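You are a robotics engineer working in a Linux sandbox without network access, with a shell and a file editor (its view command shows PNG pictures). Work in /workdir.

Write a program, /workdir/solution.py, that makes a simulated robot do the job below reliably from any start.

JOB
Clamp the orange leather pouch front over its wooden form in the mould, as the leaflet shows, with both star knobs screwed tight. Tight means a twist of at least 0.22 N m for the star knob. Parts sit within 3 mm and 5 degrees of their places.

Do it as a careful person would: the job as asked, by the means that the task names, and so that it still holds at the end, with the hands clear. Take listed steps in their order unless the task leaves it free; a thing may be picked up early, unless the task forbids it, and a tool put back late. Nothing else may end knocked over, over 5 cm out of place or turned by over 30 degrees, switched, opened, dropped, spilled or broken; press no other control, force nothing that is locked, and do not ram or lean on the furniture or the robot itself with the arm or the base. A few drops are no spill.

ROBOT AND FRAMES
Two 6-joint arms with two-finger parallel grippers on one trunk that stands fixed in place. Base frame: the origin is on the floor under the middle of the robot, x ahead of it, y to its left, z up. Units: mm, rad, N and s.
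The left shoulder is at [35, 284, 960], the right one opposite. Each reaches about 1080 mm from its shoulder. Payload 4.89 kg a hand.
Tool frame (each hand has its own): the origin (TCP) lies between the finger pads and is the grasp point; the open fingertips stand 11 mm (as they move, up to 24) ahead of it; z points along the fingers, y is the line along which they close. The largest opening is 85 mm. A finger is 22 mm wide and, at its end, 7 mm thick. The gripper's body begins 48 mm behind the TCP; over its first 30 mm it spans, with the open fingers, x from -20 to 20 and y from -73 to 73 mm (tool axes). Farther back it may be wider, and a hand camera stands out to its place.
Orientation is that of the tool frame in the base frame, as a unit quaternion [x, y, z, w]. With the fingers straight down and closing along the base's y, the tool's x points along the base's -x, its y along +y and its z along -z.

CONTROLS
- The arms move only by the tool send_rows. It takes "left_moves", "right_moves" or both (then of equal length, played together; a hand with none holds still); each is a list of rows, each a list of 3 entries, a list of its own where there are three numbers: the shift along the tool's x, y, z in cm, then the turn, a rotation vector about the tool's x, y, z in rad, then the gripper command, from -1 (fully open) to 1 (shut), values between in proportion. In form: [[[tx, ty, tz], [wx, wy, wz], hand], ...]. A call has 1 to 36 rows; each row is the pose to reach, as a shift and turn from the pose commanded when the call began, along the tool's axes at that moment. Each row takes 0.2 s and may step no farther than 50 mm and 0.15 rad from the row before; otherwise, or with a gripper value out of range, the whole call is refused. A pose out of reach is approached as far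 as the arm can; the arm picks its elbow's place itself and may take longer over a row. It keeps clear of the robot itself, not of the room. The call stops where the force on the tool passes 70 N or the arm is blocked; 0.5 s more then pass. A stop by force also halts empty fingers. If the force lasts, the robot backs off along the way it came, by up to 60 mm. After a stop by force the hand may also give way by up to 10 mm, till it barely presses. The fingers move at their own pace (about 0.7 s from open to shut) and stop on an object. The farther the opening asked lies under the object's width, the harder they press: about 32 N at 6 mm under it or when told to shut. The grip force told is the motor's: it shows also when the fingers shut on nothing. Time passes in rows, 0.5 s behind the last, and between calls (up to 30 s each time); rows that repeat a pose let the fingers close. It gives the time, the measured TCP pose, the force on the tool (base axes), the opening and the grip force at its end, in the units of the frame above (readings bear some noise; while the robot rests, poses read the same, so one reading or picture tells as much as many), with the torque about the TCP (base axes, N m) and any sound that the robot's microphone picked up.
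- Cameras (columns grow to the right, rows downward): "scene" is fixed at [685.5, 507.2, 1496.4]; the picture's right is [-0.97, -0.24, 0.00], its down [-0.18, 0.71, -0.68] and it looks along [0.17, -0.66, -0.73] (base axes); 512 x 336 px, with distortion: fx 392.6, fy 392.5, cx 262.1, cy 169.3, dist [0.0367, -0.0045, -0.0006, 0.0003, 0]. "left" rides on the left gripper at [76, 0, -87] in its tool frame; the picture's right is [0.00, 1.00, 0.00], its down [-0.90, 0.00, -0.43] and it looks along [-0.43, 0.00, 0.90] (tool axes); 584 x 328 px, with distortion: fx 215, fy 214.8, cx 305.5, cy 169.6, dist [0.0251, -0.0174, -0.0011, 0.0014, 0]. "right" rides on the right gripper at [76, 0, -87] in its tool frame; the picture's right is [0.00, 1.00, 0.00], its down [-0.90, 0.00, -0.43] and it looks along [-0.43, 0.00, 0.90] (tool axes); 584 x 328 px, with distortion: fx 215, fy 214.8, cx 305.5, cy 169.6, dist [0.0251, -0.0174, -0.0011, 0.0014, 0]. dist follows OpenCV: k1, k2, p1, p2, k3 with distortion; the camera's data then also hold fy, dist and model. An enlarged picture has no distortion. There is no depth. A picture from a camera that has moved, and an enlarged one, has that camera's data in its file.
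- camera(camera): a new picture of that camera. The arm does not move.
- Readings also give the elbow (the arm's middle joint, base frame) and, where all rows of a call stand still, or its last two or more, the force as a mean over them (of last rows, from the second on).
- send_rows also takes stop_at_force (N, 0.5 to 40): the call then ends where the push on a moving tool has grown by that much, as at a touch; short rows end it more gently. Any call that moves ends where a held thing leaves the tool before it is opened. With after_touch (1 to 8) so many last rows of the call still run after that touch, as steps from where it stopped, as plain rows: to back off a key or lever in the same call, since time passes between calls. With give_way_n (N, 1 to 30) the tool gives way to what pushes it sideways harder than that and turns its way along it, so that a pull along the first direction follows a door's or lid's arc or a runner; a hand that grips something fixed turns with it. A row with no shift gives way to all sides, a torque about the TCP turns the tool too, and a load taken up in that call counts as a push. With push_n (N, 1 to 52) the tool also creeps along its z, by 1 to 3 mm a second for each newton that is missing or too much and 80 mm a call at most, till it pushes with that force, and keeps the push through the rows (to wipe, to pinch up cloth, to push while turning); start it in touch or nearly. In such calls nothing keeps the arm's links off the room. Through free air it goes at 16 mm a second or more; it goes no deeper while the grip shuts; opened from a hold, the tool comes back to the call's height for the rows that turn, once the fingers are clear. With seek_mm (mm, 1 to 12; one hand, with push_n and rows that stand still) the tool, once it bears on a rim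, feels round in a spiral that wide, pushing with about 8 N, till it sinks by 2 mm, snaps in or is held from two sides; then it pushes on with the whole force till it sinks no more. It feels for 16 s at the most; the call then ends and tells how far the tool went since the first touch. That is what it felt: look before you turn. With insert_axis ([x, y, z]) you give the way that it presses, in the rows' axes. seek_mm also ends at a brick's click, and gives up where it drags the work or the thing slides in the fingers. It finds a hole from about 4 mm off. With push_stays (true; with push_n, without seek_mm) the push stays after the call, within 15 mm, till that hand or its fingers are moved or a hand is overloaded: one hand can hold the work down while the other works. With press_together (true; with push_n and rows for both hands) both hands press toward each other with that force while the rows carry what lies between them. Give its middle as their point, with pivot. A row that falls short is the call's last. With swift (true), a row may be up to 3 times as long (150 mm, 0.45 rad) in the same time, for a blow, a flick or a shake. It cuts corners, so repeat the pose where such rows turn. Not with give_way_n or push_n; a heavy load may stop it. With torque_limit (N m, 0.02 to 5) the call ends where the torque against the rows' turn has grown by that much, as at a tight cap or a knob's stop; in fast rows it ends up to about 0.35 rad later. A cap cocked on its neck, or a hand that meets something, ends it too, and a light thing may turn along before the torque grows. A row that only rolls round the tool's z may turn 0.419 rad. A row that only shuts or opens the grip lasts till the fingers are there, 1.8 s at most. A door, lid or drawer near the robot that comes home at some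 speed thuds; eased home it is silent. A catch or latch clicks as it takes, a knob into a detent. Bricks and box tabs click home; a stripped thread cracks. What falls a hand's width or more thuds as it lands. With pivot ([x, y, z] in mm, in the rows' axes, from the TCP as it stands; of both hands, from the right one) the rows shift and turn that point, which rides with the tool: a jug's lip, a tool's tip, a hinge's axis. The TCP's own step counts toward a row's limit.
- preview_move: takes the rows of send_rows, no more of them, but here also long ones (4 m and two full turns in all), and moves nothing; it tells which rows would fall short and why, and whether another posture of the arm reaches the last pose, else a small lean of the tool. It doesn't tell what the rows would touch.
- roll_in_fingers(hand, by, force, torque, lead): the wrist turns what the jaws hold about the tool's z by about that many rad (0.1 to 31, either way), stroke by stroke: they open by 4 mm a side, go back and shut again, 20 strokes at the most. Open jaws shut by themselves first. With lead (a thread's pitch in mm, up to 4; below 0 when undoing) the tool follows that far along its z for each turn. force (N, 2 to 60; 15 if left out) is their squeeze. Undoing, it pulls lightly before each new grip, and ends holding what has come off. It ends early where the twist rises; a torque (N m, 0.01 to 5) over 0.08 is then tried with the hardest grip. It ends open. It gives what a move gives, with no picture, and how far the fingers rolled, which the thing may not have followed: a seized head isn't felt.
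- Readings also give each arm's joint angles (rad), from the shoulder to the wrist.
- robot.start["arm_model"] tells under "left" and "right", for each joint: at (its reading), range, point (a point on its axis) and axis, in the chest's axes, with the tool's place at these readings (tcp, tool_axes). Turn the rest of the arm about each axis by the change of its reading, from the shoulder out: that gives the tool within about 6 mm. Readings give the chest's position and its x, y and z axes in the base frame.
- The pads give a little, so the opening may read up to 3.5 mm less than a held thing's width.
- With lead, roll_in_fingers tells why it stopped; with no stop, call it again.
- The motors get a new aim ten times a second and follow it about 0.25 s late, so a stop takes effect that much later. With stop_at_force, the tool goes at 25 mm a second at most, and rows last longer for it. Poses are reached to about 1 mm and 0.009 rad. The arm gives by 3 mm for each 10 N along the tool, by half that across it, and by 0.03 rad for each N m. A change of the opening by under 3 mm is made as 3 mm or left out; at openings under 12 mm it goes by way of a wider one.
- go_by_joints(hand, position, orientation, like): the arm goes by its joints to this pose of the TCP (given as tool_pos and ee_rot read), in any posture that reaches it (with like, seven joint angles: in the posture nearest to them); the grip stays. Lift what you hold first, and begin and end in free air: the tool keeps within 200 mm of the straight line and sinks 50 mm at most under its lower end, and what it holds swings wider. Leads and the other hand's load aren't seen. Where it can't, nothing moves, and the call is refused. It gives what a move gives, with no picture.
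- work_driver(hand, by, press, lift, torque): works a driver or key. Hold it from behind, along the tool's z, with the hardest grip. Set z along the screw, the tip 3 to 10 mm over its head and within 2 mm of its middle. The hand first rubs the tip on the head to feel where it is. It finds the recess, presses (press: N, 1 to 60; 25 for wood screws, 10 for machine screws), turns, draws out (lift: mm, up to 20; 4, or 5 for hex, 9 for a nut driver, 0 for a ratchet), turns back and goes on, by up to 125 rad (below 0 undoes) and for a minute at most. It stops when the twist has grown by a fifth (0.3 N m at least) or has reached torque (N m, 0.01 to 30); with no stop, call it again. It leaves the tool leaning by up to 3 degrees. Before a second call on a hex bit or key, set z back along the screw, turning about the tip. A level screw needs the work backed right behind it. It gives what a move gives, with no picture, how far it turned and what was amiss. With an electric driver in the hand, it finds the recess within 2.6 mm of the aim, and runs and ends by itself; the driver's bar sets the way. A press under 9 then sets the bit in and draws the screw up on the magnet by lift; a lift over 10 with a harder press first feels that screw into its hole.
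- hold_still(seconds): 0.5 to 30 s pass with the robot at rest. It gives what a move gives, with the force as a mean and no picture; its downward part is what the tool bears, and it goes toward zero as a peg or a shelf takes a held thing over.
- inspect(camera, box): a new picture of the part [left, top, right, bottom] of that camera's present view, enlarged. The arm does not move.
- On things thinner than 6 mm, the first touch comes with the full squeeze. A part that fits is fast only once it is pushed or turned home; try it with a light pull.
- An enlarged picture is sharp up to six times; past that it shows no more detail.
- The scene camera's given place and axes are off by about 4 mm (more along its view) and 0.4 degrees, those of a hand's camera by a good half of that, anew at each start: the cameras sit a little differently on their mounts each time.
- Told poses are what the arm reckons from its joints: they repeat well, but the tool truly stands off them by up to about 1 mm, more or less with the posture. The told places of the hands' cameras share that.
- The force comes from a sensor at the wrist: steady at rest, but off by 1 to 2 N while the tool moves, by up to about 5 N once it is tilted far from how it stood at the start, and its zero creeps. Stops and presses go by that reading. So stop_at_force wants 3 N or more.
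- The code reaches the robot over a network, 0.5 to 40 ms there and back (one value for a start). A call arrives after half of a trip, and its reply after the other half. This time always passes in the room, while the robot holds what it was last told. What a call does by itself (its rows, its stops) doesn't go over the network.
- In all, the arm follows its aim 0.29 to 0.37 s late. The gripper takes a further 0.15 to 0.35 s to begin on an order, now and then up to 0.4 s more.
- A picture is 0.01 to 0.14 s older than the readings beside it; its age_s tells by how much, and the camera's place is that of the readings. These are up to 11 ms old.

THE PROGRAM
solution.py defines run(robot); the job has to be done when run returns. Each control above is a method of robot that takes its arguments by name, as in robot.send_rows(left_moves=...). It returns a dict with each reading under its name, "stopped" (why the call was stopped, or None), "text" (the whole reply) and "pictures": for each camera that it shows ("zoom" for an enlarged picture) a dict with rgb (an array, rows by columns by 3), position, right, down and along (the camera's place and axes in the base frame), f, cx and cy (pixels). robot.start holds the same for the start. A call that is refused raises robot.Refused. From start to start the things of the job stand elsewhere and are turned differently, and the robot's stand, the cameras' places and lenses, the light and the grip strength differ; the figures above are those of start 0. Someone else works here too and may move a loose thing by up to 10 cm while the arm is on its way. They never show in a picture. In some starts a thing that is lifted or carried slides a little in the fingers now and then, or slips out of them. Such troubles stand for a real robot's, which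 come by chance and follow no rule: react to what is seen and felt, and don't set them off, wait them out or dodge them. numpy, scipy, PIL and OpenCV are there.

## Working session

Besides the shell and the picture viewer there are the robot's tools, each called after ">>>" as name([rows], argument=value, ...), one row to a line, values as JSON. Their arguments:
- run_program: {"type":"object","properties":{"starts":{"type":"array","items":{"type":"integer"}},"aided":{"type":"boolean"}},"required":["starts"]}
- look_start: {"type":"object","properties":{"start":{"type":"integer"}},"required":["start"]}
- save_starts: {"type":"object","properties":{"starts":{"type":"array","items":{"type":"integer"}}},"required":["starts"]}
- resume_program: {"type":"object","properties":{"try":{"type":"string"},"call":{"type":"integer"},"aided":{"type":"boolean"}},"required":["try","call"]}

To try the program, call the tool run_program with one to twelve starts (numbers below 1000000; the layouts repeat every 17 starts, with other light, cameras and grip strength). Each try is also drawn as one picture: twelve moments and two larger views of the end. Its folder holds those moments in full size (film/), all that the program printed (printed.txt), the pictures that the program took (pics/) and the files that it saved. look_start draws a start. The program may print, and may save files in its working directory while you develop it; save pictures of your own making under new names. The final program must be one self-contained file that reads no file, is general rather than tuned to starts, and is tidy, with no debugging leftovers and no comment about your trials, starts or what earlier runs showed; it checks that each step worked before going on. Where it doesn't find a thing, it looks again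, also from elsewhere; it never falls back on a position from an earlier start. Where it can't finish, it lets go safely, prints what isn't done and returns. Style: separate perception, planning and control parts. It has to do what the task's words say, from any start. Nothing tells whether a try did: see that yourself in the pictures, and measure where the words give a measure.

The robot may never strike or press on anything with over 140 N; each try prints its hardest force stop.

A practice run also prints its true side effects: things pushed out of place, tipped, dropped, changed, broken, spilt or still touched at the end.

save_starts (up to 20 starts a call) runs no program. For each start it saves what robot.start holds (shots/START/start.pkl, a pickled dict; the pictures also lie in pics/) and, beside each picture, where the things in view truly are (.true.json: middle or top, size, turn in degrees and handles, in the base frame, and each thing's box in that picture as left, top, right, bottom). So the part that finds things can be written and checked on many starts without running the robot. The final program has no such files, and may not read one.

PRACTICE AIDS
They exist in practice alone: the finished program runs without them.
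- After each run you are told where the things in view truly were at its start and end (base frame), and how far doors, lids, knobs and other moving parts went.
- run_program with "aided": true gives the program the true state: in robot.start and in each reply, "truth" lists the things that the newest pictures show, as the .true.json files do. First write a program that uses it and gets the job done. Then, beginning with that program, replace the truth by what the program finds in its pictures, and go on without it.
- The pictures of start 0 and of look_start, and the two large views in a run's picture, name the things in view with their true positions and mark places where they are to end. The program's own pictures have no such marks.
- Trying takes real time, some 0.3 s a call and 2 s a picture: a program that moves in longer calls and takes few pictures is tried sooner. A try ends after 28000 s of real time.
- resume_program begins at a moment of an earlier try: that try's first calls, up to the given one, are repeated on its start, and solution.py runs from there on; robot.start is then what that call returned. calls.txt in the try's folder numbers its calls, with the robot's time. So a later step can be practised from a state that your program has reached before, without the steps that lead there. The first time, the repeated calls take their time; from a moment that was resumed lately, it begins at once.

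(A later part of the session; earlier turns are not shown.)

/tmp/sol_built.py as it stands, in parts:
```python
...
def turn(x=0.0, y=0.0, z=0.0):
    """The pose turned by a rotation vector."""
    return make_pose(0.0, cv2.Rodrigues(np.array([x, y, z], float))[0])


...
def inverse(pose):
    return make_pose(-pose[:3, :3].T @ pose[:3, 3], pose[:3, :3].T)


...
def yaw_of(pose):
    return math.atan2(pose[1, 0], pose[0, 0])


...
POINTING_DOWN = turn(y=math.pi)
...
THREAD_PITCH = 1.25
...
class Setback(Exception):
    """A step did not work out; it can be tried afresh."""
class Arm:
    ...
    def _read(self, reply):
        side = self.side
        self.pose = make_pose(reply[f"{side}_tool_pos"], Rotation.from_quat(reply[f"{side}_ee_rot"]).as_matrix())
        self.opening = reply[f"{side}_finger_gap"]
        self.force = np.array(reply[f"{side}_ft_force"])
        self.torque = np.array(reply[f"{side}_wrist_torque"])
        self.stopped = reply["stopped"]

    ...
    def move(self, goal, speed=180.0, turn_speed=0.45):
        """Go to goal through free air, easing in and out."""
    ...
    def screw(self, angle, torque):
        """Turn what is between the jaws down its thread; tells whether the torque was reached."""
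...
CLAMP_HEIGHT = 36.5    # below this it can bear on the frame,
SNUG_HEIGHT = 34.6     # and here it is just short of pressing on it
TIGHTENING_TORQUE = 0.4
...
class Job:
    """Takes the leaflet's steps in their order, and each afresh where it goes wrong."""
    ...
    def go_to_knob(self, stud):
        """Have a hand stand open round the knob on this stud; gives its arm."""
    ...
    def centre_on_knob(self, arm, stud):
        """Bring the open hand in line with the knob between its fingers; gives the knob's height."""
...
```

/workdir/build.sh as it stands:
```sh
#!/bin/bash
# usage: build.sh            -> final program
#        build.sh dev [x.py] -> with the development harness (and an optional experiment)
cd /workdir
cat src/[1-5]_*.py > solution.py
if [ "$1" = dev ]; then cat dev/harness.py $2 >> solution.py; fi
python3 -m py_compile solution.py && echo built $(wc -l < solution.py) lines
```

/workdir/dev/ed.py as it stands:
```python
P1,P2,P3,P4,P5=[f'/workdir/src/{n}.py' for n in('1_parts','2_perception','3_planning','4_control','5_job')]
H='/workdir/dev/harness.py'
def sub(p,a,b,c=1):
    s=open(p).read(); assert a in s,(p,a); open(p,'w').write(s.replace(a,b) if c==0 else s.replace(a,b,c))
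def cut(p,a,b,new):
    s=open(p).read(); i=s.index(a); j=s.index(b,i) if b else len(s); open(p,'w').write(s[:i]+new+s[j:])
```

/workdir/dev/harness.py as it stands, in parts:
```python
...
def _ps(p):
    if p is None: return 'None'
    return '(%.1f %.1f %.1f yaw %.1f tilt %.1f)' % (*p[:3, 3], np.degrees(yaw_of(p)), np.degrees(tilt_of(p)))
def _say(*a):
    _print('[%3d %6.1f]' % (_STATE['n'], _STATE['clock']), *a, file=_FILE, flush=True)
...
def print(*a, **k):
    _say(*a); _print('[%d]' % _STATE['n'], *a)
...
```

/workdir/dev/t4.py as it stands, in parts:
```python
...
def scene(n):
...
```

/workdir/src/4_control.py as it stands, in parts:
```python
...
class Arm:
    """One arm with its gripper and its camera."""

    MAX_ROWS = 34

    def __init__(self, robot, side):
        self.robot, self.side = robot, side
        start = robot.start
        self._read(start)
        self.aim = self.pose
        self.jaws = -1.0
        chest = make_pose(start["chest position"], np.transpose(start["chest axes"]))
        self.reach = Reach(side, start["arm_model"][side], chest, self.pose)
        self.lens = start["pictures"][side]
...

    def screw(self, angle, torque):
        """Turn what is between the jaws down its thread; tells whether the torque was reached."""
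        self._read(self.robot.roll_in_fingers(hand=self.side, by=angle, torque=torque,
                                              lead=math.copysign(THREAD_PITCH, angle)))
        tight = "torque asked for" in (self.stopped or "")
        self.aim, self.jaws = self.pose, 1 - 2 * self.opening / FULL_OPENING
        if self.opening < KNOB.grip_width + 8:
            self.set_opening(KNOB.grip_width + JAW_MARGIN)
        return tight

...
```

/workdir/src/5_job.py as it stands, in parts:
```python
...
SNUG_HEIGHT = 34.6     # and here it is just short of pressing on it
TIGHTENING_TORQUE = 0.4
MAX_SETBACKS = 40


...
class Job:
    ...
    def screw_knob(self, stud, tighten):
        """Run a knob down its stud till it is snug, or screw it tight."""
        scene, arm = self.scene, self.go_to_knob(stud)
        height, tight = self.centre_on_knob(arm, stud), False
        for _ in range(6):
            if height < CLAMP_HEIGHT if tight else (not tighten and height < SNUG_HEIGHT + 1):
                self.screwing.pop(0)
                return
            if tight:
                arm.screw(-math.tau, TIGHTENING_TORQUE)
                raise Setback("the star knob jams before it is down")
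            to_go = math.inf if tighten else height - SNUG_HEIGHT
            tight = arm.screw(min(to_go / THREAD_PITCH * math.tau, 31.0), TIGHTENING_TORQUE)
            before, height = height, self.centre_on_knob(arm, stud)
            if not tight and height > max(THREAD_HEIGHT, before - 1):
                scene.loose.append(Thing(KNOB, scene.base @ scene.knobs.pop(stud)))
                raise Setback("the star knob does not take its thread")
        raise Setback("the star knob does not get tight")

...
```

```bash
cd /workdir; for s in 45 36 34; do echo == $s; grep -n -E "roll_in|knob .* in tool|Setback" runs/020_start$s/log.txt | cut -c1-260; done
```

```text
== 45
26:[ 46   61.9] Setback: the part slipped out of the fingers.
37:[ 67   91.0] Setback: the fingers met something on the way down to the pouch front.
43:[ 75  100.5] Setback: the pouch front is no longer where it was.
50:[ 85  117.9] Setback: the part slipped out of the fingers.
84:[162  233.9]   knob (862.4 -109.0 793.2 yaw 35.5 tilt 0.1) in tool [ 1.1 -0.1 36.3]
85:[163  304.1]    ~ roll_in_fingers right [862.4, -108.9, 826.3] F [-0.1, -1.2, 0.3] T [0.15, -0.02, -0.01] gap 55.2 ['fingers rolled: 18.675', 'strokes: 7']
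86:[164  304.1]   knob (862.3 -108.3 789.5 yaw 46.9 tilt 0.1) in tool [-0.  -0.1 36.5]
87:[165  372.1]    ~ roll_in_fingers right [862.3, -109.4, 823.5] F [-1.1, -0.7, -0.5] T [0.12, -0.15, 0.01] gap 55.2 ['fingers rolled: 15.359', 'strokes: 6']
88:[166  372.1]   knob (862.1 -108.5 786.7 yaw 66.7 tilt 0.1) in tool [ 0.4 -0.1 36.9]
98:[188  405.7]   knob (701.7 -36.7 793.3 yaw 6.0 tilt 0.2) in tool [-0.3 -0.1 35.6]
99:[189  475.1]    ~ roll_in_fingers right [701.8, -36.6, 826.2] F [-1.3, -0.5, 0.3] T [0.06, -0.2, -0.01] gap 55.2 ['fingers rolled: 18.151', 'strokes: 7']
100:[190  475.1]   knob (701.4 -35.8 789.8 yaw -13.9 tilt 0.1) in tool [ 0.1  0.1 36.5]
101:[191  542.3]    ~ roll_in_fingers right [701.6, -36.6, 824.5] F [-1.5, -0.6, -0.6] T [0.09, -0.2, -0.01] gap 55.2 ['fingers rolled: 15.708', 'strokes: 6']
102:[192  542.3]   knob (701.7 -35.9 786.7 yaw -13.5 tilt 0.1) in tool [ 0.5 -0.1 38. ]
103:[193  581.8]    ~ roll_in_fingers right [701.5, -36.4, 824.5] F [-0.7, -0.3, -0.1] T [0.05, -0.1, -0.01] gap 55.7 ['fingers rolled: 5.271', 'strokes: 4', 'stopped: the twist at the wrist rose to the torque asked for']
104:[194  581.8]   knob (701.5 -36.5 785.6 yaw 12.1 tilt 0.1) in tool [-0.1 -0.1 39.1]
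107:[204  595.5]   knob (861.8 -108.9 786.6 yaw 66.8 tilt 0.1) in tool [-0.5  0.3 36.2]
108:[205  639.0]    ~ roll_in_fingers right [862.0, -109.4, 821.9] F [-1.5, -0.7, 0.0] T [0.1, -0.21, 0.0] gap 54.5 ['fingers rolled: 4.189', 'strokes: 6', 'stopped: the twist at the wrist rose to the torque asked for']
109:[206  639.0]   knob (861.9 -108.7 785.9 yaw 95.4 tilt 0.0) in tool [ 0.5 -0.1 36.2]
112:[215  651.4]   knob (701.5 -36.2 785.8 yaw 72.4 tilt 0.0) in tool [ 0.8  0.7 35.9]
113:[217  714.5]    ~ roll_in_fingers right [702.7, -35.5, 822.2] F [-1.6, -0.8, 0.4] T [0.12, -0.23, -0.01] gap 55.2 ['fingers rolled: 13.09', 'strokes: 5']
114:[218  714.5]   knob (701.9 -35.1 785.9 yaw 71.6 tilt 0.2) in tool [-0.2 -0.5 36. ]
115:[219  784.9]    ~ roll_in_fingers right [701.5, -35.1, 822.0] F [-1.7, 0.2, -0.5] T [0.0, -0.23, 0.0] gap 54.1 ['fingers rolled: 10.402', 'strokes: 6']
116:[220  784.9]   knob (701.4 -35.1 785.7 yaw 70.9 tilt 0.1) in tool [-0.1 -0.  36.7]
117:[221  856.5]    ~ roll_in_fingers right [701.0, -35.0, 821.9] F [-1.3, -0.5, -0.6] T [0.09, -0.18, -0.01] gap 54.1 ['fingers rolled: 14.853', 'strokes: 7']
118:[222  856.5]   knob (701.6 -33.2 786.1 yaw 70.4 tilt 0.1) in tool [ 1.2  0.2 36.1]
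119:[224  920.8]    ~ roll_in_fingers right [701.4, -34.1, 822.3] F [-1.5, -0.3, -0.4] T [0.05, -0.21, -0.01] gap 55.2 ['fingers rolled: 4.835', 'strokes: 6']
120:[225  920.8]   knob (701.4 -33.8 785.5 yaw 70.0 tilt 0.2) in tool [-0.   0.1 37. ]
121:[226  997.1]    ~ roll_in_fingers right [701.2, -33.3, 822.0] F [-1.6, -0.8, 0.4] T [0.14, -0.24, 0.0] gap 54.1 ['fingers rolled: 6.248', 'strokes: 9']
122:[227  997.1]   knob (701.0 -33.7 785.7 yaw 69.8 tilt 0.1) in tool [-0.3 -0.1 36.5]
123:[228 1025.1]    ~ roll_in_fingers right [701.5, -33.3, 822.1] F [-2.0, -0.7, -0.1] T [0.09, -0.3, 0.0] gap 54.5 ['fingers rolled: 1.571', 'strokes: 4', 'stopped: the twist at the wrist rose to the torque asked for']
124:[229 1025.1]   knob (701.4 -33.8 785.9 yaw 69.7 tilt 0.0) in tool [ 0.2  0.1 36.4]
125:[229 1025.1] Setback: the star knob does not get tight.
128:[238 1036.5]   knob (701.5 -33.7 785.9 yaw 69.6 tilt 0.1) in tool [-0.1 -0.4 36.1]
129:[239 1049.5]    ~ roll_in_fingers right [701.1, -33.6, 822.0] F [-1.4, 0.2, 0.2] T [-0.01, -0.21, -0.02] gap 54.5 ['fingers rolled: 0.0', 'strokes: 2', 'stopped: the twist at the wrist rose to the torque asked for']
130:[240 1049.5]   knob (701.4 -33.6 785.8 yaw 69.7 tilt 0.1) in tool [-0.  -0.  36.3]
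== 36
47:[ 99  148.6]   knob (744.0 -219.4 791.8 yaw 45.4 tilt 0.2) in tool [ 0.1 -0.1 35.9]
48:[100  218.7]    ~ roll_in_fingers right [743.5, -219.4, 824.7] F [0.0, 0.3, -0.2] T [-0.04, 0.02, 0.01] gap 54.4 ['fingers rolled: 18.151', 'strokes: 7']
49:[101  218.7]   knob (743.7 -220.0 788.9 yaw 82.3 tilt 0.1) in tool [ 0.4 -0.3 36.2]
50:[102  284.0]    ~ roll_in_fingers right [743.3, -219.3, 822.9] F [-0.6, -0.5, 0.0] T [0.07, -0.07, 0.0] gap 54.0 ['fingers rolled: 13.02', 'strokes: 6']
51:[103  284.0]   knob (743.7 -219.1 785.6 yaw 114.9 tilt 0.1) in tool [ 0.5  0.  37.4]
61:[125  315.7]   knob (786.9 -48.9 791.8 yaw -14.2 tilt 0.1) in tool [ 0.6 -0.  35.9]
62:[126  385.1]    ~ roll_in_fingers right [786.2, -49.0, 825.7] F [-0.6, -0.8, -0.1] T [0.13, -0.07, -0.01] gap 55.1 ['fingers rolled: 17.802', 'strokes: 7']
63:[127  385.1]   knob (785.8 -49.2 788.6 yaw 45.8 tilt 0.2) in tool [ 0.6  0.1 37.4]
64:[128  452.1]    ~ roll_in_fingers right [786.4, -48.6, 823.7] F [-0.4, -1.1, -0.1] T [0.16, -0.04, 0.0] gap 55.1 ['fingers rolled: 15.708', 'strokes: 6']
65:[129  452.1]   knob (786.0 -49.0 785.5 yaw 46.6 tilt 0.2) in tool [ 0.1 -0.1 38.2]
66:[130  491.4]    ~ roll_in_fingers right [786.6, -48.3, 823.4] F [-0.9, -0.5, 0.3] T [0.07, -0.11, 0.0] gap 55.4 ['fingers rolled: 5.271', 'strokes: 4', 'stopped: the twist at the wrist rose to the torque asked for']
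67:[131  491.4]   knob (786.5 -48.8 784.3 yaw 34.1 tilt 0.1) in tool [-0.  -0.2 39.2]
70:[141  505.4]   knob (743.6 -219.6 785.9 yaw 115.0 tilt 0.2) in tool [ 0.2  0.5 36.2]
71:[142  536.3]    ~ roll_in_fingers right [743.8, -219.0, 821.4] F [-0.8, -1.2, 0.1] T [0.16, -0.11, -0.01] gap 55.1 ['fingers rolled: 4.189', 'strokes: 4', 'stopped: it turns too hard, or the strokes slip, at about 0.26 N m']
72:[143  536.3]   knob (743.1 -219.7 785.2 yaw 111.1 tilt 0.2) in tool [-0.3 -0.1 36.7]
73:[144  562.7]    ~ roll_in_fingers right [743.0, -219.5, 821.5] F [-0.8, -0.7, 0.4] T [0.11, -0.11, 0.0] gap 54.4 ['fingers rolled: 0.733', 'strokes: 2', 'stopped: the twist at the wrist rose to the torque asked for']
74:[145  562.7]   knob (743.2 -219.1 784.4 yaw 105.7 tilt 0.1) in tool [-0.5 -0.  37.2]
77:[154  575.0]   knob (786.4 -48.5 784.1 yaw 34.2 tilt 0.0) in tool [-1.4 -0.3 36.2]
78:[156  640.1]    ~ roll_in_fingers right [787.4, -48.6, 820.3] F [-1.0, -1.2, 0.3] T [0.17, -0.13, -0.01] gap 55.4 ['fingers rolled: 6.405', 'strokes: 8', 'stopped: the twist at the wrist rose to the torque asked for']
79:[157  640.1]   knob (786.5 -48.4 784.2 yaw 34.1 tilt 0.1) in tool [ 0.6 -0.1 36.3]
== 34
50:[101  161.3]   knob (906.8 -112.7 792.9 yaw -8.2 tilt 0.1) in tool [ 1.  -0.  37.3]
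51:[102  230.0]    ~ roll_in_fingers right [906.3, -112.9, 826.8] F [0.0, 0.1, -0.1] T [-0.01, 0.03, 0.0] gap 55.1 ['fingers rolled: 17.977', 'strokes: 7']
52:[103  230.0]   knob (906.0 -113.3 789.7 yaw -17.9 tilt 0.1) in tool [-0.2 -0.1 37.1]
53:[104  283.4]    ~ roll_in_fingers right [906.5, -112.6, 824.8] F [0.3, 0.0, 0.3] T [-0.01, 0.06, 0.0] gap 55.1 ['fingers rolled: 10.664', 'strokes: 5']
54:[105  283.4]   knob (907.1 -113.1 787.5 yaw -30.2 tilt 0.1) in tool [-0.   0.2 37.4]
64:[127  314.4]   knob (767.8 -4.6 792.6 yaw 51.8 tilt 0.1) in tool [ 0.3  0.  36.5]
65:[128  382.6]    ~ roll_in_fingers right [767.2, -5.0, 826.9] F [-0.1, 0.5, -0.2] T [-0.07, 0.0, 0.01] gap 55.1 ['fingers rolled: 17.802', 'strokes: 7']
66:[129  382.6]   knob (767.1 -5.6 789.6 yaw 53.1 tilt 0.1) in tool [ 0.2  0.1 37.5]
67:[130  449.1]    ~ roll_in_fingers right [767.0, -4.7, 824.8] F [-0.1, 0.3, 0.0] T [-0.02, 0.0, 0.02] gap 55.1 ['fingers rolled: 15.708', 'strokes: 6']
68:[131  449.1]   knob (767.1 -5.4 786.3 yaw 53.8 tilt 0.2) in tool [ 0.1 -0.2 38.4]
69:[133  489.0]    ~ roll_in_fingers right [767.5, -5.2, 822.2] F [-0.2, 0.1, 0.1] T [-0.01, -0.01, 0.01] gap 55.1 ['fingers rolled: 5.288', 'strokes: 4', 'stopped: the twist at the wrist rose to the torque asked for']
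70:[134  489.0]   knob (767.8 -5.1 785.2 yaw 79.3 tilt 0.0) in tool [ 0.3 -0.2 36.8]
73:[143  500.9]   knob (906.6 -113.2 787.2 yaw -30.2 tilt 0.1) in tool [ 0.8  0.5 36.1]
74:[144  542.8]    ~ roll_in_fingers right [906.0, -113.2, 822.6] F [-0.5, 0.3, -0.3] T [-0.02, -0.06, 0.03] gap 55.1 ['fingers rolled: 5.096', 'strokes: 4', 'stopped: it turns too hard, or the strokes slip, at about 0.27 N m']
75:[145  542.8]   knob (906.3 -113.3 786.1 yaw -42.7 tilt 0.1) in tool [-0.1 -0.  36.5]
76:[146  570.5]    ~ roll_in_fingers right [906.2, -113.1, 821.7] F [-0.4, 0.1, -0.2] T [-0.03, -0.06, 0.03] gap 53.9 ['fingers rolled: 1.937', 'strokes: 4', 'stopped: the twist at the wrist rose to the torque asked for']
77:[147  570.5]   knob (906.1 -112.8 785.6 yaw -56.0 tilt 0.1) in tool [-0.3 -0.1 36.1]
80:[156  582.8]   knob (767.7 -4.2 785.3 yaw 80.4 tilt 0.1) in tool [-0.2  0.2 35.9]
81:[157  596.9]    ~ roll_in_fingers right [767.3, -4.6, 821.2] F [-0.3, 0.1, -0.2] T [0.0, -0.04, 0.01] gap 55.1 ['fingers rolled: 0.0', 'strokes: 2', 'stopped: the twist at the wrist rose to the torque asked for']
82:[158  596.9]   knob (767.9 -4.4 785.2 yaw 80.4 tilt 0.1) in tool [-0.1  0.  36. ]
```

```bash
cd /workdir; cat dev/exp_fast.py dev/exp_torque.py dev/exp_drops.py dev/exp_frame.py; ls runs/020_start34; cat runs/020_start34/printed.txt | tail -20
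```

```text
SNUG_HEIGHT = 45.0
_init = Job.__init__
def _fast(self, robot):
    _init(self, robot); self.screwing = [(0, False), (1, False)]
Job.__init__ = _fast
MAX_SETBACKS = 9
def _exp(job, arm, stud):
    rb = job.robot
    def look(tag):
        exp = inverse(arm.pose) @ level(*arm.pose[:2, 3], arm.pose[2, 3] - 35, 0)
        v = arm.picture_of(KNOB, arm.pose @ exp)
        f = best_fit(v, KNOB, turned_variants(KNOB, arm.pose @ exp), IN_FINGERS, v.gripper, span=4)
        _say(tag, 'KNOB', _ps(f.pose), 'support %.2f' % f.support, 'above mat %.2f' % (f.pose[2, 3] - job.mat_z), 'tcp', arm.pose[:3, 3])
    look('set')
    for k in range(2):
        arm._read(rb.roll_in_fingers(hand=arm.side, by=13.0, torque=0.1, lead=1.25)); arm.aim = arm.pose; arm.jaws = 1 - 2 * arm.opening / 85
        look('rolled')
    total = 0.0; top = 0
    while total < 30 and top < 1.6:
        arm.set_opening(50)
        roll = arm.reach.posture(arm.aim)[1] * arm.reach.roll_sign
        n = int((roll + 2.7) / 0.4)
        if n > 0:
            arm._send([arm.aim @ turn(z=-0.4 * (k + 1)) for k in range(min(n, 7))])
            if n > 7: arm._send([arm.aim @ turn(z=-0.4 * (k + 1)) for k in range(n - 7)])
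        arm.set_opening(0)
        look('gripped')
        while arm.reach.posture(arm.aim)[1] * arm.reach.roll_sign < 2.3 and top < 1.6:
            d = 0.4 if top < 0.08 else 0.15
            arm._send([arm.aim @ shift(z=d * 1.25 / math.tau * s) @ turn(z=d * s) for s in (.5, 1, 1)])
            total += d; top = max(top, abs(arm.torque[2]))
            _say('total %.2f' % total, 'T', arm.torque, 'F', arm.force, 'z', arm.pose[2, 3], 'yaw %.1f' % np.degrees(yaw_of(arm.pose)), 'gap', arm.opening)
            if top > 0.08: look('   ')
            if total > 30 or _STATE['n'] > 330: top = 9
        look('end of stroke')
    for k in range(6):
        arm._send([arm.aim @ turn(z=-0.1 * s) for s in (.5, 1, 1)])
        _say('undo', 'T', arm.torque, 'F', arm.force, 'yaw %.1f' % np.degrees(yaw_of(arm.pose)))
    look('undone')
    arm.set_opening(85)
    job.look_at_mould(arm, arm.aim)
    raise GiveUp('experiment')
Job.screw_down = _exp

SNUG_HEIGHT = 45.0
MAX_SETBACKS = 16
_init = Job.__init__
def _fast(self, robot):
    _init(self, robot); self.screwing = [(0, False), (1, False)]
    self.rng = np.random.default_rng(int(abs(self.arms['left'].pose[:3, 3].sum()) * 10) + SEED)
    self.faults = {FORM: 1, POUCH: 1, FRAME: 1, KNOB: 1}
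SEED = 1
Job.__init__ = _fast
_fetch = Job.fetch
def _faulty_fetch(self, part, seats):
    seat = _fetch(self, part, seats)
    if self.faults[part] and (part is not KNOB or self.rng.random() < 0.6):
        self.faults[part] -= 1
        rng, load = self.rng, self.load
        goal = self.scene.base @ seat
        if rng.random() < 0.5:
            self.carry_over(goal)
            off = level(*rng.normal(0, 1.5, 2), 0, rng.normal(0, 0.01))
            load.arm.move(raised(goal @ off, HOVER_HEIGHT + 4 - seat[2, 3]) @ inverse(load.held)); kind = 'hover'
        else:
            start = load.arm.aim
            pose_at, _ = load.arm.reach.path(start, resting(part, goal, self.scene.carry_z()) @ inverse(load.held))
            share = rng.uniform(0.55, 0.97)
            load.arm.move(pose_at(share)); kind = 'way %.2f' % share
        print('FAULT', part.name, kind, _ps(inverse(self.scene.base) @ load.pose))
        load.arm.set_opening(load.width + 8); load.arm.set_opening(0)
        raise Setback('dropped on purpose')
    return seat
Job.fetch = _faulty_fetch
def _rec(r, sc, part, pose):
    if lies_on_base(part, pose, sc.base) and any(t.pose is pose for t in sc.loose): print('   on mould:', part.name, _ps(inverse(sc.base) @ pose))
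_wrap(Scene, 'record', _rec)

MAX_SETBACKS = 14
_init = Job.__init__
def _fast(self, robot):
    _init(self, robot); self.screwing = []
    self.rng = np.random.default_rng(int(abs(self.arms['left'].pose[:3, 3].sum()) * 10) + SEED)
    self.faults = 2
SEED = 2
Job.__init__ = _fast
_fetch = Job.fetch
def _faulty_fetch(self, part, seats):
    seat = _fetch(self, part, seats)
    if self.faults and part is FRAME:
        self.faults -= 1
        rng, load = self.rng, self.load
        goal = self.scene.base @ seat
        self.carry_over(goal)
        stud = STUDS[rng.integers(2)]
        yaw = rng.choice([0.018, 0.025, 0.035, 0.06, 0.1]) * rng.choice([-1, 1])
        off = stud @ turn(z=yaw) @ inverse(stud)
        for _ in range(2):
            self.check_load()
            load.arm.move(raised(goal @ off, 51 - seat[2, 3]) @ inverse(load.held), speed=60.0)
        print('FAULT', part.name, _ps(inverse(self.scene.base) @ load.pose))
        load.arm.set_opening(load.width + 8); self.load = None
        raise Setback('dropped on purpose')
    return seat
Job.fetch = _faulty_fetch
def _rec(r, sc, part, pose):
    if lies_on_base(part, pose, sc.base) and any(t.pose is pose for t in sc.loose): print('   on mould:', part.name, _ps(inverse(sc.base) @ pose))
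_wrap(Scene, 'record', _rec)
calls.txt
film
film.png
log.txt
pics
printed.txt
rec.pkl
solution.py
[161] Done: the pouch front is clamped over its form and both star knobs are tight.
```

```bash
cd /workdir/dev; python3 - <<'E'
from ed import *
sub(P4,'''    def screw(self, angle, torque):
        """Turn what is between the jaws down its thread; tells whether the torque was reached."""
        self._read(self.robot.roll_in_fingers(hand=self.side, by=angle, torque=torque,
                                              lead=math.copysign(THREAD_PITCH, angle)))
''','''    def screw(self, depth, squeeze, torque):
        """Turn what is between the jaws so far down its thread; tells whether the torque was reached."""
        angle = min(depth / THREAD_PITCH * math.tau, self.MAX_SCREW_ANGLE)
        self._read(self.robot.roll_in_fingers(hand=self.side, by=angle, force=squeeze, torque=torque,
                                              lead=math.copysign(THREAD_PITCH, angle)))
''')
sub(P4,'''    MAX_ROWS = 34
''','''    MAX_ROWS = 34
    MAX_SCREW_ANGLE = 31.0
''')
sub(P5,'''                arm.screw(-math.tau, TIGHTENING_TORQUE)
                raise Setback("the star knob jams before it is down")
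            to_go = math.inf if tighten else height - SNUG_HEIGHT
            tight = arm.screw(min(to_go / THREAD_PITCH * math.tau, 31.0), TIGHTENING_TORQUE)
''','''                arm.screw(-THREAD_PITCH, FIRM_SQUEEZE, TIGHTENING_TORQUE)
                raise Setback("the star knob jams before it is down")
            if height < CLAMP_HEIGHT and tighten:
                tight = arm.screw(2 * THREAD_PITCH, FIRM_SQUEEZE, TIGHTENING_TORQUE)
            else:
                tight = arm.screw(height - SNUG_HEIGHT, LIGHT_SQUEEZE, TIGHTENING_TORQUE)
''')
sub(P5,'''TIGHTENING_TORQUE = 0.4
''','''TIGHTENING_TORQUE = 0.4
LIGHT_SQUEEZE, FIRM_SQUEEZE = 15.0, 40.0
''')
E
cat > exp_recheck.py <<'E'

_carry = Job.carry_out
def _recheck(self):
    _carry(self)
    print('RECHECKS')
    stud = 1
    arm = self.go_to_knob(stud)
    for k in range(8):
        knob = self.scene.base @ self.scene.knobs[stud]
        want = yaw_of(knob) + math.radians(7.5 * k)
        have = yaw_of(arm.aim @ inverse(POINTING_DOWN))
        d = (want - have + math.pi / 6) % (math.pi / 3) - math.pi / 6
        arm.move(arm.aim @ turn(z=-d))
        h = self.centre_on_knob(arm, stud)
        tight = arm.screw(2 * THREAD_PITCH, FIRM_SQUEEZE, TIGHTENING_TORQUE)
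        h = self.centre_on_knob(arm, stud)
        _say('RECHECK', k, 'tight', tight, 'h %.1f' % h, 'knob', _ps(self.scene.base @ self.scene.knobs[stud]))
Job.carry_out = _recheck
E
cd ..; ./build.sh dev dev/exp_recheck.py
```

```text
built 1852 lines
```

>>> run_program(starts=[45,36,46,47,48,49,50,51,52,53,54,55])

```text
start 45: the program ran to its end; ended at 990 s after 239 calls; force stops 0; side effects: none; picture: runs/021_start45/film.png
truly, at the start (base frame, mm): mould base middle [782.0, -73.0, 775.0], turned -24.0 degrees; pouch form middle [749.0, 135.0, 764.0], turned -90.0 degrees; moulded pouch front middle [854.0, 135.0, 766.0], turned -90.0 degrees; clamp frame middle [755.0, -335.0, 768.0], turned -90.0 degrees; star knob middle [860.0, -295.0, 764.0], turned -90.0 degrees; star knob middle [860.0, -375.0, 764.0], turned -90.0 degrees; pouch mould board middle [789.0, -85.0, 751.0], turned -90.0 degrees
truly, at the end (base frame, mm): mould base middle [780.0, -73.0, 775.0], turned -25.0 degrees; pouch form middle [781.0, -73.0, 782.0], turned -25.0 degrees; moulded pouch front middle [781.0, -73.0, 784.0], turned -25.0 degrees; clamp frame middle [781.0, -72.0, 779.0], turned -25.0 degrees; star knob middle [860.0, -110.0, 797.0], turned -85.0 degrees; star knob middle [700.0, -36.0, 797.0], turned -115.0 degrees
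[46] Setback: the part slipped out of the fingers.
[70] Setback: the part slipped out of the fingers.
[203] RECHECKS
[239] Done: the pouch front is clamped over its form and both star knobs are tight.

start 36: the program ran to its end; ended at 940 s after 245 calls; force stops 0; side effects: none; picture: runs/021_start36/film.png
truly, at the start (base frame, mm): mould base middle [766.0, -134.0, 775.0], turned -104.0 degrees; pouch form middle [791.0, 92.0, 764.0], turned -90.0 degrees; moulded pouch front middle [896.0, 92.0, 766.0], turned -90.0 degrees; clamp frame middle [796.0, -378.0, 768.0], turned -90.0 degrees; star knob middle [901.0, -338.0, 764.0], turned -90.0 degrees; star knob middle [901.0, -418.0, 764.0], turned -90.0 degrees
truly, at the end (base frame, mm): mould base middle [764.0, -134.0, 775.0], turned -104.0 degrees; pouch form middle [764.0, -134.0, 782.0], turned -104.0 degrees; moulded pouch front middle [763.0, -134.0, 784.0], turned -104.0 degrees; clamp frame middle [764.0, -134.0, 779.0], turned -104.0 degrees; star knob middle [743.0, -219.0, 797.0], turned -66.0 degrees; star knob middle [785.0, -48.0, 797.0], turned -159.0 degrees
[47] Setback: the part slipped out of the fingers.
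[73] Setback: the part slipped out of the fingers.
[135] Setback: the mould is no longer where it was.
[209] RECHECKS
[245] Done: the pouch front is clamped over its form and both star knobs are tight.

start 46: the program ran to its end; ended at 892 s after 274 calls; force stops 0; side effects: none; picture: runs/021_start46/film.png
truly, at the start (base frame, mm): mould base middle [839.0, 54.0, 775.0], turned 93.0 degrees; pouch form middle [691.0, 292.0, 764.0], turned -90.0 degrees; moulded pouch front middle [807.0, 285.0, 766.0], turned -77.0 degrees; clamp frame middle [696.0, -178.0, 768.0], turned -90.0 degrees; star knob middle [801.0, -138.0, 764.0], turned -90.0 degrees; star knob middle [816.0, -235.0, 764.0], turned 155.0 degrees
truly, at the end (base frame, mm): mould base middle [837.0, 53.0, 775.0], turned 93.0 degrees; pouch form middle [837.0, 54.0, 782.0], turned 93.0 degrees; moulded pouch front middle [838.0, 54.0, 784.0], turned 92.0 degrees; clamp frame middle [837.0, 54.0, 779.0], turned 92.0 degrees; star knob middle [841.0, -34.0, 797.0], turned -147.0 degrees; star knob middle [833.0, 141.0, 797.0], turned -175.0 degrees
[73] Setback: the part slipped out of the fingers.
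[175] Setback: the star knob is not to be seen.
[238] RECHECKS
[274] Done: the pouch front is clamped over its form and both star knobs are tight.

start 47: the program ran to its end; ended at 743 s after 198 calls; force stops 0; side effects: none; picture: runs/021_start47/film.png
truly, at the start (base frame, mm): mould base middle [767.0, -47.0, 775.0], turned 89.0 degrees; pouch form middle [791.0, 142.0, 764.0], turned -90.0 degrees; moulded pouch front middle [896.0, 142.0, 766.0], turned -90.0 degrees; clamp frame middle [796.0, -328.0, 768.0], turned -90.0 degrees; star knob middle [901.0, -288.0, 764.0], turned -90.0 degrees; star knob middle [901.0, -368.0, 764.0], turned -90.0 degrees
truly, at the end (base frame, mm): mould base middle [766.0, -47.0, 775.0], turned 88.0 degrees; pouch form middle [766.0, -48.0, 782.0], turned 89.0 degrees; moulded pouch front middle [767.0, -48.0, 784.0], turned 89.0 degrees; clamp frame middle [766.0, -47.0, 779.0], turned 88.0 degrees; star knob middle [763.0, -135.0, 797.0], turned -161.0 degrees; star knob middle [768.0, 41.0, 797.0], turned -56.0 degrees
[162] RECHECKS
[198] Done: the pouch front is clamped over its form and both star knobs are tight.

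start 48: the program ran to its end; ended at 784 s after 221 calls; force stops 0; side effects: none; picture: runs/021_start48/film.png
truly, at the start (base frame, mm): mould base middle [777.0, -117.0, 775.0], turned -128.0 degrees; pouch form middle [674.0, 80.0, 764.0], turned -88.0 degrees; moulded pouch front middle [802.0, 88.0, 766.0], turned 85.0 degrees; clamp frame middle [694.0, -389.0, 768.0], turned -88.0 degrees; star knob middle [798.0, -346.0, 764.0], turned -88.0 degrees; star knob middle [800.0, -426.0, 764.0], turned -88.0 degrees; pouch mould board middle [721.0, -138.0, 751.0], turned -88.0 degrees
truly, at the end (base frame, mm): mould base middle [776.0, -117.0, 775.0], turned -128.0 degrees; pouch form middle [776.0, -117.0, 782.0], turned -128.0 degrees; moulded pouch front middle [776.0, -116.0, 784.0], turned -128.0 degrees; clamp frame middle [776.0, -117.0, 779.0], turned -128.0 degrees; star knob middle [830.0, -48.0, 797.0], turned -148.0 degrees; star knob middle [722.0, -187.0, 797.0], turned -67.0 degrees
[36] Setback: the form does not sit in its place.
[55] Setback: the pouch front is not to be seen in the fingers.
[64] Setback: the pouch front is no longer where it was.
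[186] RECHECKS
[221] Done: the pouch front is clamped over its form and both star knobs are tight.

start 49: the program ran to its end; ended at 719 s after 188 calls; force stops 0; side effects: none; picture: runs/021_start49/film.png
truly, at the start (base frame, mm): mould base middle [720.0, -57.0, 775.0], turned 24.0 degrees; pouch form middle [693.0, 177.0, 764.0], turned -91.0 degrees; moulded pouch front middle [826.0, 165.0, 766.0], turned -118.0 degrees; clamp frame middle [690.0, -293.0, 768.0], turned -91.0 degrees; star knob middle [796.0, -254.0, 764.0], turned -91.0 degrees; star knob middle [811.0, -336.0, 764.0], turned 21.0 degrees; pouch mould board middle [730.0, -43.0, 751.0], turned -91.0 degrees
truly, at the end (base frame, mm): mould base middle [720.0, -57.0, 775.0], turned 24.0 degrees; pouch form middle [720.0, -57.0, 782.0], turned 24.0 degrees; moulded pouch front middle [719.0, -58.0, 784.0], turned 24.0 degrees; clamp frame middle [720.0, -57.0, 779.0], turned 24.0 degrees; star knob middle [800.0, -22.0, 797.0], turned -60.0 degrees; star knob middle [639.0, -93.0, 797.0], turned -22.0 degrees
[153] RECHECKS
[188] Done: the pouch front is clamped over its form and both star knobs are tight.

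start 50: the program ran to its end; ended at 874 s after 257 calls; force stops 0; side effects: none; picture: runs/021_start50/film.png
truly, at the start (base frame, mm): mould base middle [721.0, -174.0, 775.0], turned 2.0 degrees; pouch form middle [733.0, 111.0, 764.0], turned -173.0 degrees; moulded pouch front middle [846.0, 92.0, 766.0], turned -90.0 degrees; clamp frame middle [746.0, -378.0, 768.0], turned -90.0 degrees; star knob middle [851.0, -338.0, 764.0], turned -90.0 degrees; star knob middle [851.0, -418.0, 764.0], turned -90.0 degrees
truly, at the end (base frame, mm): mould base middle [721.0, -174.0, 775.0], turned 2.0 degrees; pouch form middle [721.0, -174.0, 782.0], turned 2.0 degrees; moulded pouch front middle [721.0, -174.0, 784.0], turned 2.0 degrees; clamp frame middle [721.0, -174.0, 779.0], turned 2.0 degrees; star knob middle [633.0, -178.0, 797.0], turned 111.0 degrees; star knob middle [808.0, -170.0, 797.0], turned -57.0 degrees
[117] Setback: the part slipped out of the fingers.
[148] Setback: the star knob lies otherwise than it did.
[172] Setback: the star knob lies otherwise than it did.
[222] RECHECKS
[257] Done: the pouch front is clamped over its form and both star knobs are tight.

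start 51: the program ran to its end; ended at 731 s after 211 calls; force stops 0; side effects: none; picture: runs/021_start51/film.png
truly, at the start (base frame, mm): mould base middle [838.0, -60.0, 775.0], turned -38.0 degrees; pouch form middle [796.0, 145.0, 764.0], turned -90.0 degrees; moulded pouch front middle [901.0, 146.0, 766.0], turned -90.0 degrees; clamp frame middle [803.0, -325.0, 768.0], turned -90.0 degrees; star knob middle [908.0, -284.0, 764.0], turned -90.0 degrees; star knob middle [928.0, -373.0, 764.0], turned -151.0 degrees
truly, at the end (base frame, mm): mould base middle [833.0, -63.0, 775.0], turned -35.0 degrees; pouch form middle [834.0, -63.0, 782.0], turned -35.0 degrees; moulded pouch front middle [833.0, -64.0, 784.0], turned -36.0 degrees; clamp frame middle [834.0, -63.0, 779.0], turned -35.0 degrees; star knob middle [761.0, -12.0, 797.0], turned -121.0 degrees; star knob middle [905.0, -114.0, 797.0], turned -121.0 degrees
[21] Setback: the form is not to be seen in the fingers.
[30] Setback: the form is no longer where it was.
[174] RECHECKS
[211] Done: the pouch front is clamped over its form and both star knobs are tight.

start 52: the program ran to its end; ended at 774 s after 234 calls; force stops 0; side effects: none; picture: runs/021_start52/film.png
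truly, at the start (base frame, mm): mould base middle [828.0, -192.0, 775.0], turned -96.0 degrees; pouch form middle [691.0, 92.0, 764.0], turned -90.0 degrees; moulded pouch front middle [796.0, 92.0, 766.0], turned -90.0 degrees; clamp frame middle [696.0, -378.0, 768.0], turned -90.0 degrees; star knob middle [801.0, -338.0, 764.0], turned -90.0 degrees; star knob middle [805.0, -403.0, 764.0], turned -122.0 degrees; pouch mould board middle [731.0, -128.0, 751.0], turned -90.0 degrees
truly, at the end (base frame, mm): mould base middle [822.0, -191.0, 775.0], turned -94.0 degrees; pouch form middle [822.0, -190.0, 782.0], turned -94.0 degrees; moulded pouch front middle [821.0, -190.0, 784.0], turned -94.0 degrees; clamp frame middle [822.0, -190.0, 779.0], turned -94.0 degrees; star knob middle [828.0, -103.0, 797.0], turned -124.0 degrees; star knob middle [816.0, -279.0, 797.0], turned -120.0 degrees
[36] Setback: the form does not sit in its place.
[38] Setback: the form lies otherwise than it did.
[198] RECHECKS
[234] Done: the pouch front is clamped over its form and both star knobs are tight.

start 53: the program ran to its end; ended at 850 s after 240 calls; force stops 0; side effects: none; picture: runs/021_start53/film.png
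truly, at the start (base frame, mm): mould base middle [766.0, -134.0, 775.0], turned -104.0 degrees; pouch form middle [791.0, 92.0, 764.0], turned -90.0 degrees; moulded pouch front middle [896.0, 92.0, 766.0], turned -90.0 degrees; clamp frame middle [796.0, -378.0, 768.0], turned -90.0 degrees; star knob middle [901.0, -338.0, 764.0], turned -90.0 degrees; star knob middle [901.0, -418.0, 764.0], turned -90.0 degrees; pouch mould board middle [831.0, -128.0, 751.0], turned -90.0 degrees
truly, at the end (base frame, mm): mould base middle [765.0, -134.0, 775.0], turned -104.0 degrees; pouch form middle [765.0, -133.0, 782.0], turned -104.0 degrees; moulded pouch front middle [765.0, -132.0, 784.0], turned -104.0 degrees; clamp frame middle [765.0, -133.0, 779.0], turned -104.0 degrees; star knob middle [786.0, -48.0, 797.0], turned -73.0 degrees; star knob middle [744.0, -219.0, 797.0], turned 173.0 degrees
[20] Setback: the fingers met something on the way down to the form.
[29] Setback: the form is no longer where it was.
[42] Setback: the part slipped out of the fingers.
[204] RECHECKS
[240] Done: the pouch front is clamped over its form and both star knobs are tight.

start 54: the program ran to its end; ended at 707 s after 208 calls; force stops 0; side effects: none; picture: runs/021_start54/film.png
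truly, at the start (base frame, mm): mould base middle [762.0, -39.0, 775.0], turned 0.0 degrees; pouch form middle [746.0, 140.0, 764.0], turned -90.0 degrees; moulded pouch front middle [851.0, 140.0, 766.0], turned -90.0 degrees; clamp frame middle [750.0, -330.0, 768.0], turned -90.0 degrees; star knob middle [855.0, -290.0, 764.0], turned -90.0 degrees; star knob middle [861.0, -346.0, 764.0], turned -160.0 degrees
truly, at the end (base frame, mm): mould base middle [761.0, -39.0, 775.0], turned 0.0 degrees; pouch form middle [762.0, -40.0, 782.0], turned 0.0 degrees; moulded pouch front middle [762.0, -41.0, 784.0], turned 1.0 degrees; clamp frame middle [762.0, -40.0, 779.0], turned 0.0 degrees; star knob middle [673.0, -40.0, 797.0], turned 174.0 degrees; star knob middle [849.0, -39.0, 797.0], turned -162.0 degrees
[86] Setback: the star knob is not to be seen in the fingers.
[121] Setback: the star knob is no longer where it was.
[171] RECHECKS
[208] Done: the pouch front is clamped over its form and both star knobs are tight.

start 55: the program ran to its end; ended at 818 s after 239 calls; force stops 0; side effects: none; picture: runs/021_start55/film.png
truly, at the start (base frame, mm): mould base middle [670.0, -24.0, 775.0], turned 127.0 degrees; pouch form middle [693.0, 187.0, 764.0], turned -22.0 degrees; moulded pouch front middle [806.0, 179.0, 766.0], turned -90.0 degrees; clamp frame middle [703.0, -290.0, 768.0], turned -90.0 degrees; star knob middle [809.0, -251.0, 764.0], turned -90.0 degrees; star knob middle [808.0, -331.0, 764.0], turned -90.0 degrees; pouch mould board middle [740.0, -40.0, 751.0], turned -90.0 degrees
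truly, at the end (base frame, mm): mould base middle [669.0, -25.0, 775.0], turned 126.0 degrees; pouch form middle [669.0, -25.0, 782.0], turned 126.0 degrees; moulded pouch front middle [670.0, -25.0, 784.0], turned 126.0 degrees; clamp frame middle [669.0, -25.0, 779.0], turned 126.0 degrees; star knob middle [720.0, -96.0, 797.0], turned -149.0 degrees; star knob middle [617.0, 46.0, 797.0], turned -54.0 degrees
[25] Setback: the part slipped out of the fingers.
[115] Setback: the part slipped out of the fingers.
[203] RECHECKS
[239] Done: the pouch front is clamped over its form and both star knobs are tight.
```

```bash
cd /workdir; for d in runs/021_*; do echo == $d; grep -E "roll_in|RECHECK|Setback" $d/log.txt | sed -E 's/roll_in_fingers (left|right) \[[^]]*\] F \[[^]]*\] T \[[^]]*\] gap [0-9.]+//; s/fingers rolled: //; s/stopped: the twist at the wrist rose to the torque asked for/TIGHT/; s/stopped: it turns too hard, or the strokes slip, at about/SLIP/' | awk '/RECHECKS/{r=1} r&&/RECHECK [0-9]/{next} {print}' | tr -d "'" | tr '\n' ' ' | sed -E 's/ +/ /g; s/\[ ?[0-9]+ [0-9.]+\] ~//g; s/strokes: //g' | cut -c1-1100; echo; done
```

```text
== runs/021_start36
[ 47 69.6] Setback: the part slipped out of the fingers. [ 73 111.5] Setback: the part slipped out of the fingers. [135 208.2] Setback: the mould is no longer where it was.  [17.977, 7]  [11.729, 5]  [17.802, 7]  [10.996, 5]  [9.983, 6, TIGHT]  [7.871, 6, TIGHT]  [7.383, 8, TIGHT] [209 726.6] RECHECKS  [0.0, 2, TIGHT]  [0.349, 2, TIGHT]  [0.0, 2, TIGHT]  [0.122, 2, TIGHT]  [0.0, 2, TIGHT]  [9.215, 7]  [0.0, 2, TIGHT]  [2.653, 5, TIGHT] 

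== runs/021_start45
[ 46 62.1] Setback: the part slipped out of the fingers. [ 70 96.5] Setback: the part slipped out of the fingers.  [18.675, 7]  [14.521, 6]  [18.151, 7]  [15.254, 6]  [5.62, 4, TIGHT]  [4.241, 4, TIGHT]  [0.0, 2, TIGHT] [203 634.7] RECHECKS  [0.0, 2, TIGHT]  [1.326, 4, TIGHT]  [2.635, 4, TIGHT]  [0.122, 2, TIGHT]  [4.73, 7, TIGHT]  [5.079, 7, TIGHT]  [8.971, 7, TIGHT]  [2.67, 6, TIGHT] 

== runs/021_start46
[ 73 124.4] Setback: the part slipped out of the fingers.  [18.5, 7]  [13.858, 6] [175 461.2] Setback: the star knob is not to be seen.  [18.675, 7]  [13.404, 6]  [6.72, 5, TIGHT]  [4.974, 4, TIGHT]  [0.0, 2, TIGHT] [238 760.0] RECHECKS  [0.0, 2, TIGHT]  [0.0, 2, TIGHT]  [0.0, 2, TIGHT]  [0.0, 2, TIGHT]  [0.087, 2, TIGHT]  [0.0, 2, TIGHT]  [0.0, 2, TIGHT]  [0.0, 2, TIGHT] 

== runs/021_start47
 [17.977, 7]  [11.99, 5]  [18.675, 7]  [10.437, 5]  [9.634, 6, TIGHT]  [7.453, 5, TIGHT]  [0.0, 2, TIGHT] [162 607.3] RECHECKS  [0.0, 2, TIGHT]  [0.367, 2, TIGHT]  [0.0, 2, TIGHT]  [0.122, 2, TIGHT]  [0.0, 2, TIGHT]  [0.0, 2, TIGHT]  [0.0, 2, TIGHT]  [0.122, 2, TIGHT] 

== runs/021_start48
[ 36 45.0] Setback: the form does not sit in its place. [ 55 72.7] Setback: the pouch front is not to be seen in the fingers. [ 64 88.3] Setback: the pouch front is no longer where it was.  [18.151, 7]  [11.519, 5]  [17.977, 7]  [10.751, 5]  [10.158, 6, TIGHT]  [7.016, 5, TIGHT]  [0.332, 2, TIGHT] [186 632.0] RECHECKS  [0.0, 2, TIGHT]  [0.332, 2, TIGHT]  [0.0, 2, TIGHT]  [0.122, 2, TIGHT]  [0.262, 2, TIGHT]  [0.332, 2, TIGHT]  [0.0, 2, TIGHT]  [0.122, 2, TIGHT] 

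== runs/021_start49
 [17.977, 7]  [13.683, 6]  [17.977, 7]  [12.811, 6]  [8.116, 5, TIGHT]  [5.603, 5, TIGHT]  [0.349, 2, TIGHT] [153 579.8] RECHECKS  [0.314, 2, TIGHT]  [0.367, 2, TIGHT]  [0.0, 2, TIGHT]  [0.14, 2, TIGHT]  [0.192, 2, TIGHT]  [0.14, 2, TIGHT]  [0.0, 2, TIGHT]  [0.14, 2, TIGHT] 

== runs/021_start50
 [18.151, 7]  [14.399, 6] [117 314.1] Setback: the part slipped out of the fingers. [148 398.4] Setback: the star knob lies otherwise than it did. [172 458.8] Setback: the star knob lies otherwise than it did.  [18.151, 7]  [15.708, 6]  [4.869, 4, TIGHT]  [4.608, 4, TIGHT]  [0.0, 2, TIGHT] [222 736.7] RECHECKS  [0.0, 2, TIGHT]  [0.0, 2, TIGHT]  [0.0, 2, TIGHT]  [0.14, 2, TIGHT]  [0.227, 2, TIGHT]  [0.367, 2, TIGHT]  [0.0, 2, TIGHT]  [0.0, 2, TIGHT] 

== runs/021_start51
[ 21 23.0] Setback: the form is not to be seen in the fingers. [ 30 39.1] Setback: the form is no longer where it was.  [17.977, 7]  [15.376, 6]  [17.802, 7]  [14.067, 6]  [6.685, 5, TIGHT]  [4.241, 4, TIGHT]  [0.087, 2, TIGHT] [174 596.7] RECHECKS  [0.0, 2, TIGHT]  [0.0, 2, TIGHT]  [0.0, 2, TIGHT]  [0.0, 2, TIGHT]  [0.0, 2, TIGHT]  [0.0, 2, TIGHT]  [0.0, 2, TIGHT]  [0.14, 2, TIGHT] 

== runs/021_start52
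[ 36 46.0] Setback: the form does not sit in its place. [ 38 50.5] Setback: the form lies otherwise than it did.  [18.151, 7]  [13.177, 6]  [15.882, 6]  [15.708, 6]  [7.086, 5, TIGHT]  [5.829, 4, TIGHT]  [0.0, 2, TIGHT] [198 638.1] RECHECKS  [0.122, 2, TIGHT]  [0.0, 2, TIGHT]  [0.0, 2, TIGHT]  [0.0, 2, TIGHT]  [0.0, 2, TIGHT]  [0.0, 2, TIGHT]  [0.0, 2, TIGHT]  [0.0, 2, TIGHT] 

== runs/021_start53
[ 20 24.4] Setback: the fingers met something on the way down to the form. [ 29 39.2] Setback: the form is no longer where it was. [ 42 63.1] Setback: the part slipped out of the fingers.  [17.977, 7]  [15.708, 6]  [5.882, 3]  [17.802, 7]  [14.032, 7]  [4.259, 4, TIGHT]  [0.279, 2, TIGHT]  [0.0, 2, TIGHT] [204 652.5] RECHECKS  [0.279, 2, TIGHT]  [0.96, 2, TIGHT]  [0.017, 2, TIGHT]  [0.157, 2, TIGHT]  [0.279, 2, TIGHT]  [9.721, 7]  [0.017, 2, TIGHT]  [0.157, 2, TIGHT] 

== runs/021_start54
[ 86 127.5] Setback: the star knob is not to be seen in the fingers.  [19.548, 7]  [15.533, 6] [121 308.1] Setback: the star knob is no longer where it was.  [19.024, 7]  [15.708, 6]  [4.468, 4, TIGHT]  [2.409, 4, TIGHT]  [0.0, 2, TIGHT] [171 574.6] RECHECKS  [0.0, 2, TIGHT]  [0.0, 2, TIGHT]  [0.0, 2, TIGHT]  [0.017, 2, TIGHT]  [0.017, 2, TIGHT]  [0.0, 2, TIGHT]  [0.017, 2, TIGHT]  [0.0, 2, TIGHT] 

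== runs/021_start55
[ 25 34.0] Setback: the part slipped out of the fingers. [115 197.9] Setback: the part slipped out of the fingers.  [17.977, 7]  [14.992, 6]  [18.5, 7]  [13.404, 6]  [6.632, 5, TIGHT]  [4.643, 4, TIGHT]  [0.0, 2, TIGHT] [203 674.9] RECHECKS  [0.0, 2, TIGHT]  [0.122, 2, TIGHT]  [0.0, 2, TIGHT]  [0.122, 2, TIGHT]  [0.0, 2, TIGHT]  [0.122, 2, TIGHT]  [0.0, 2, TIGHT]  [0.122, 2, TIGHT] 
```

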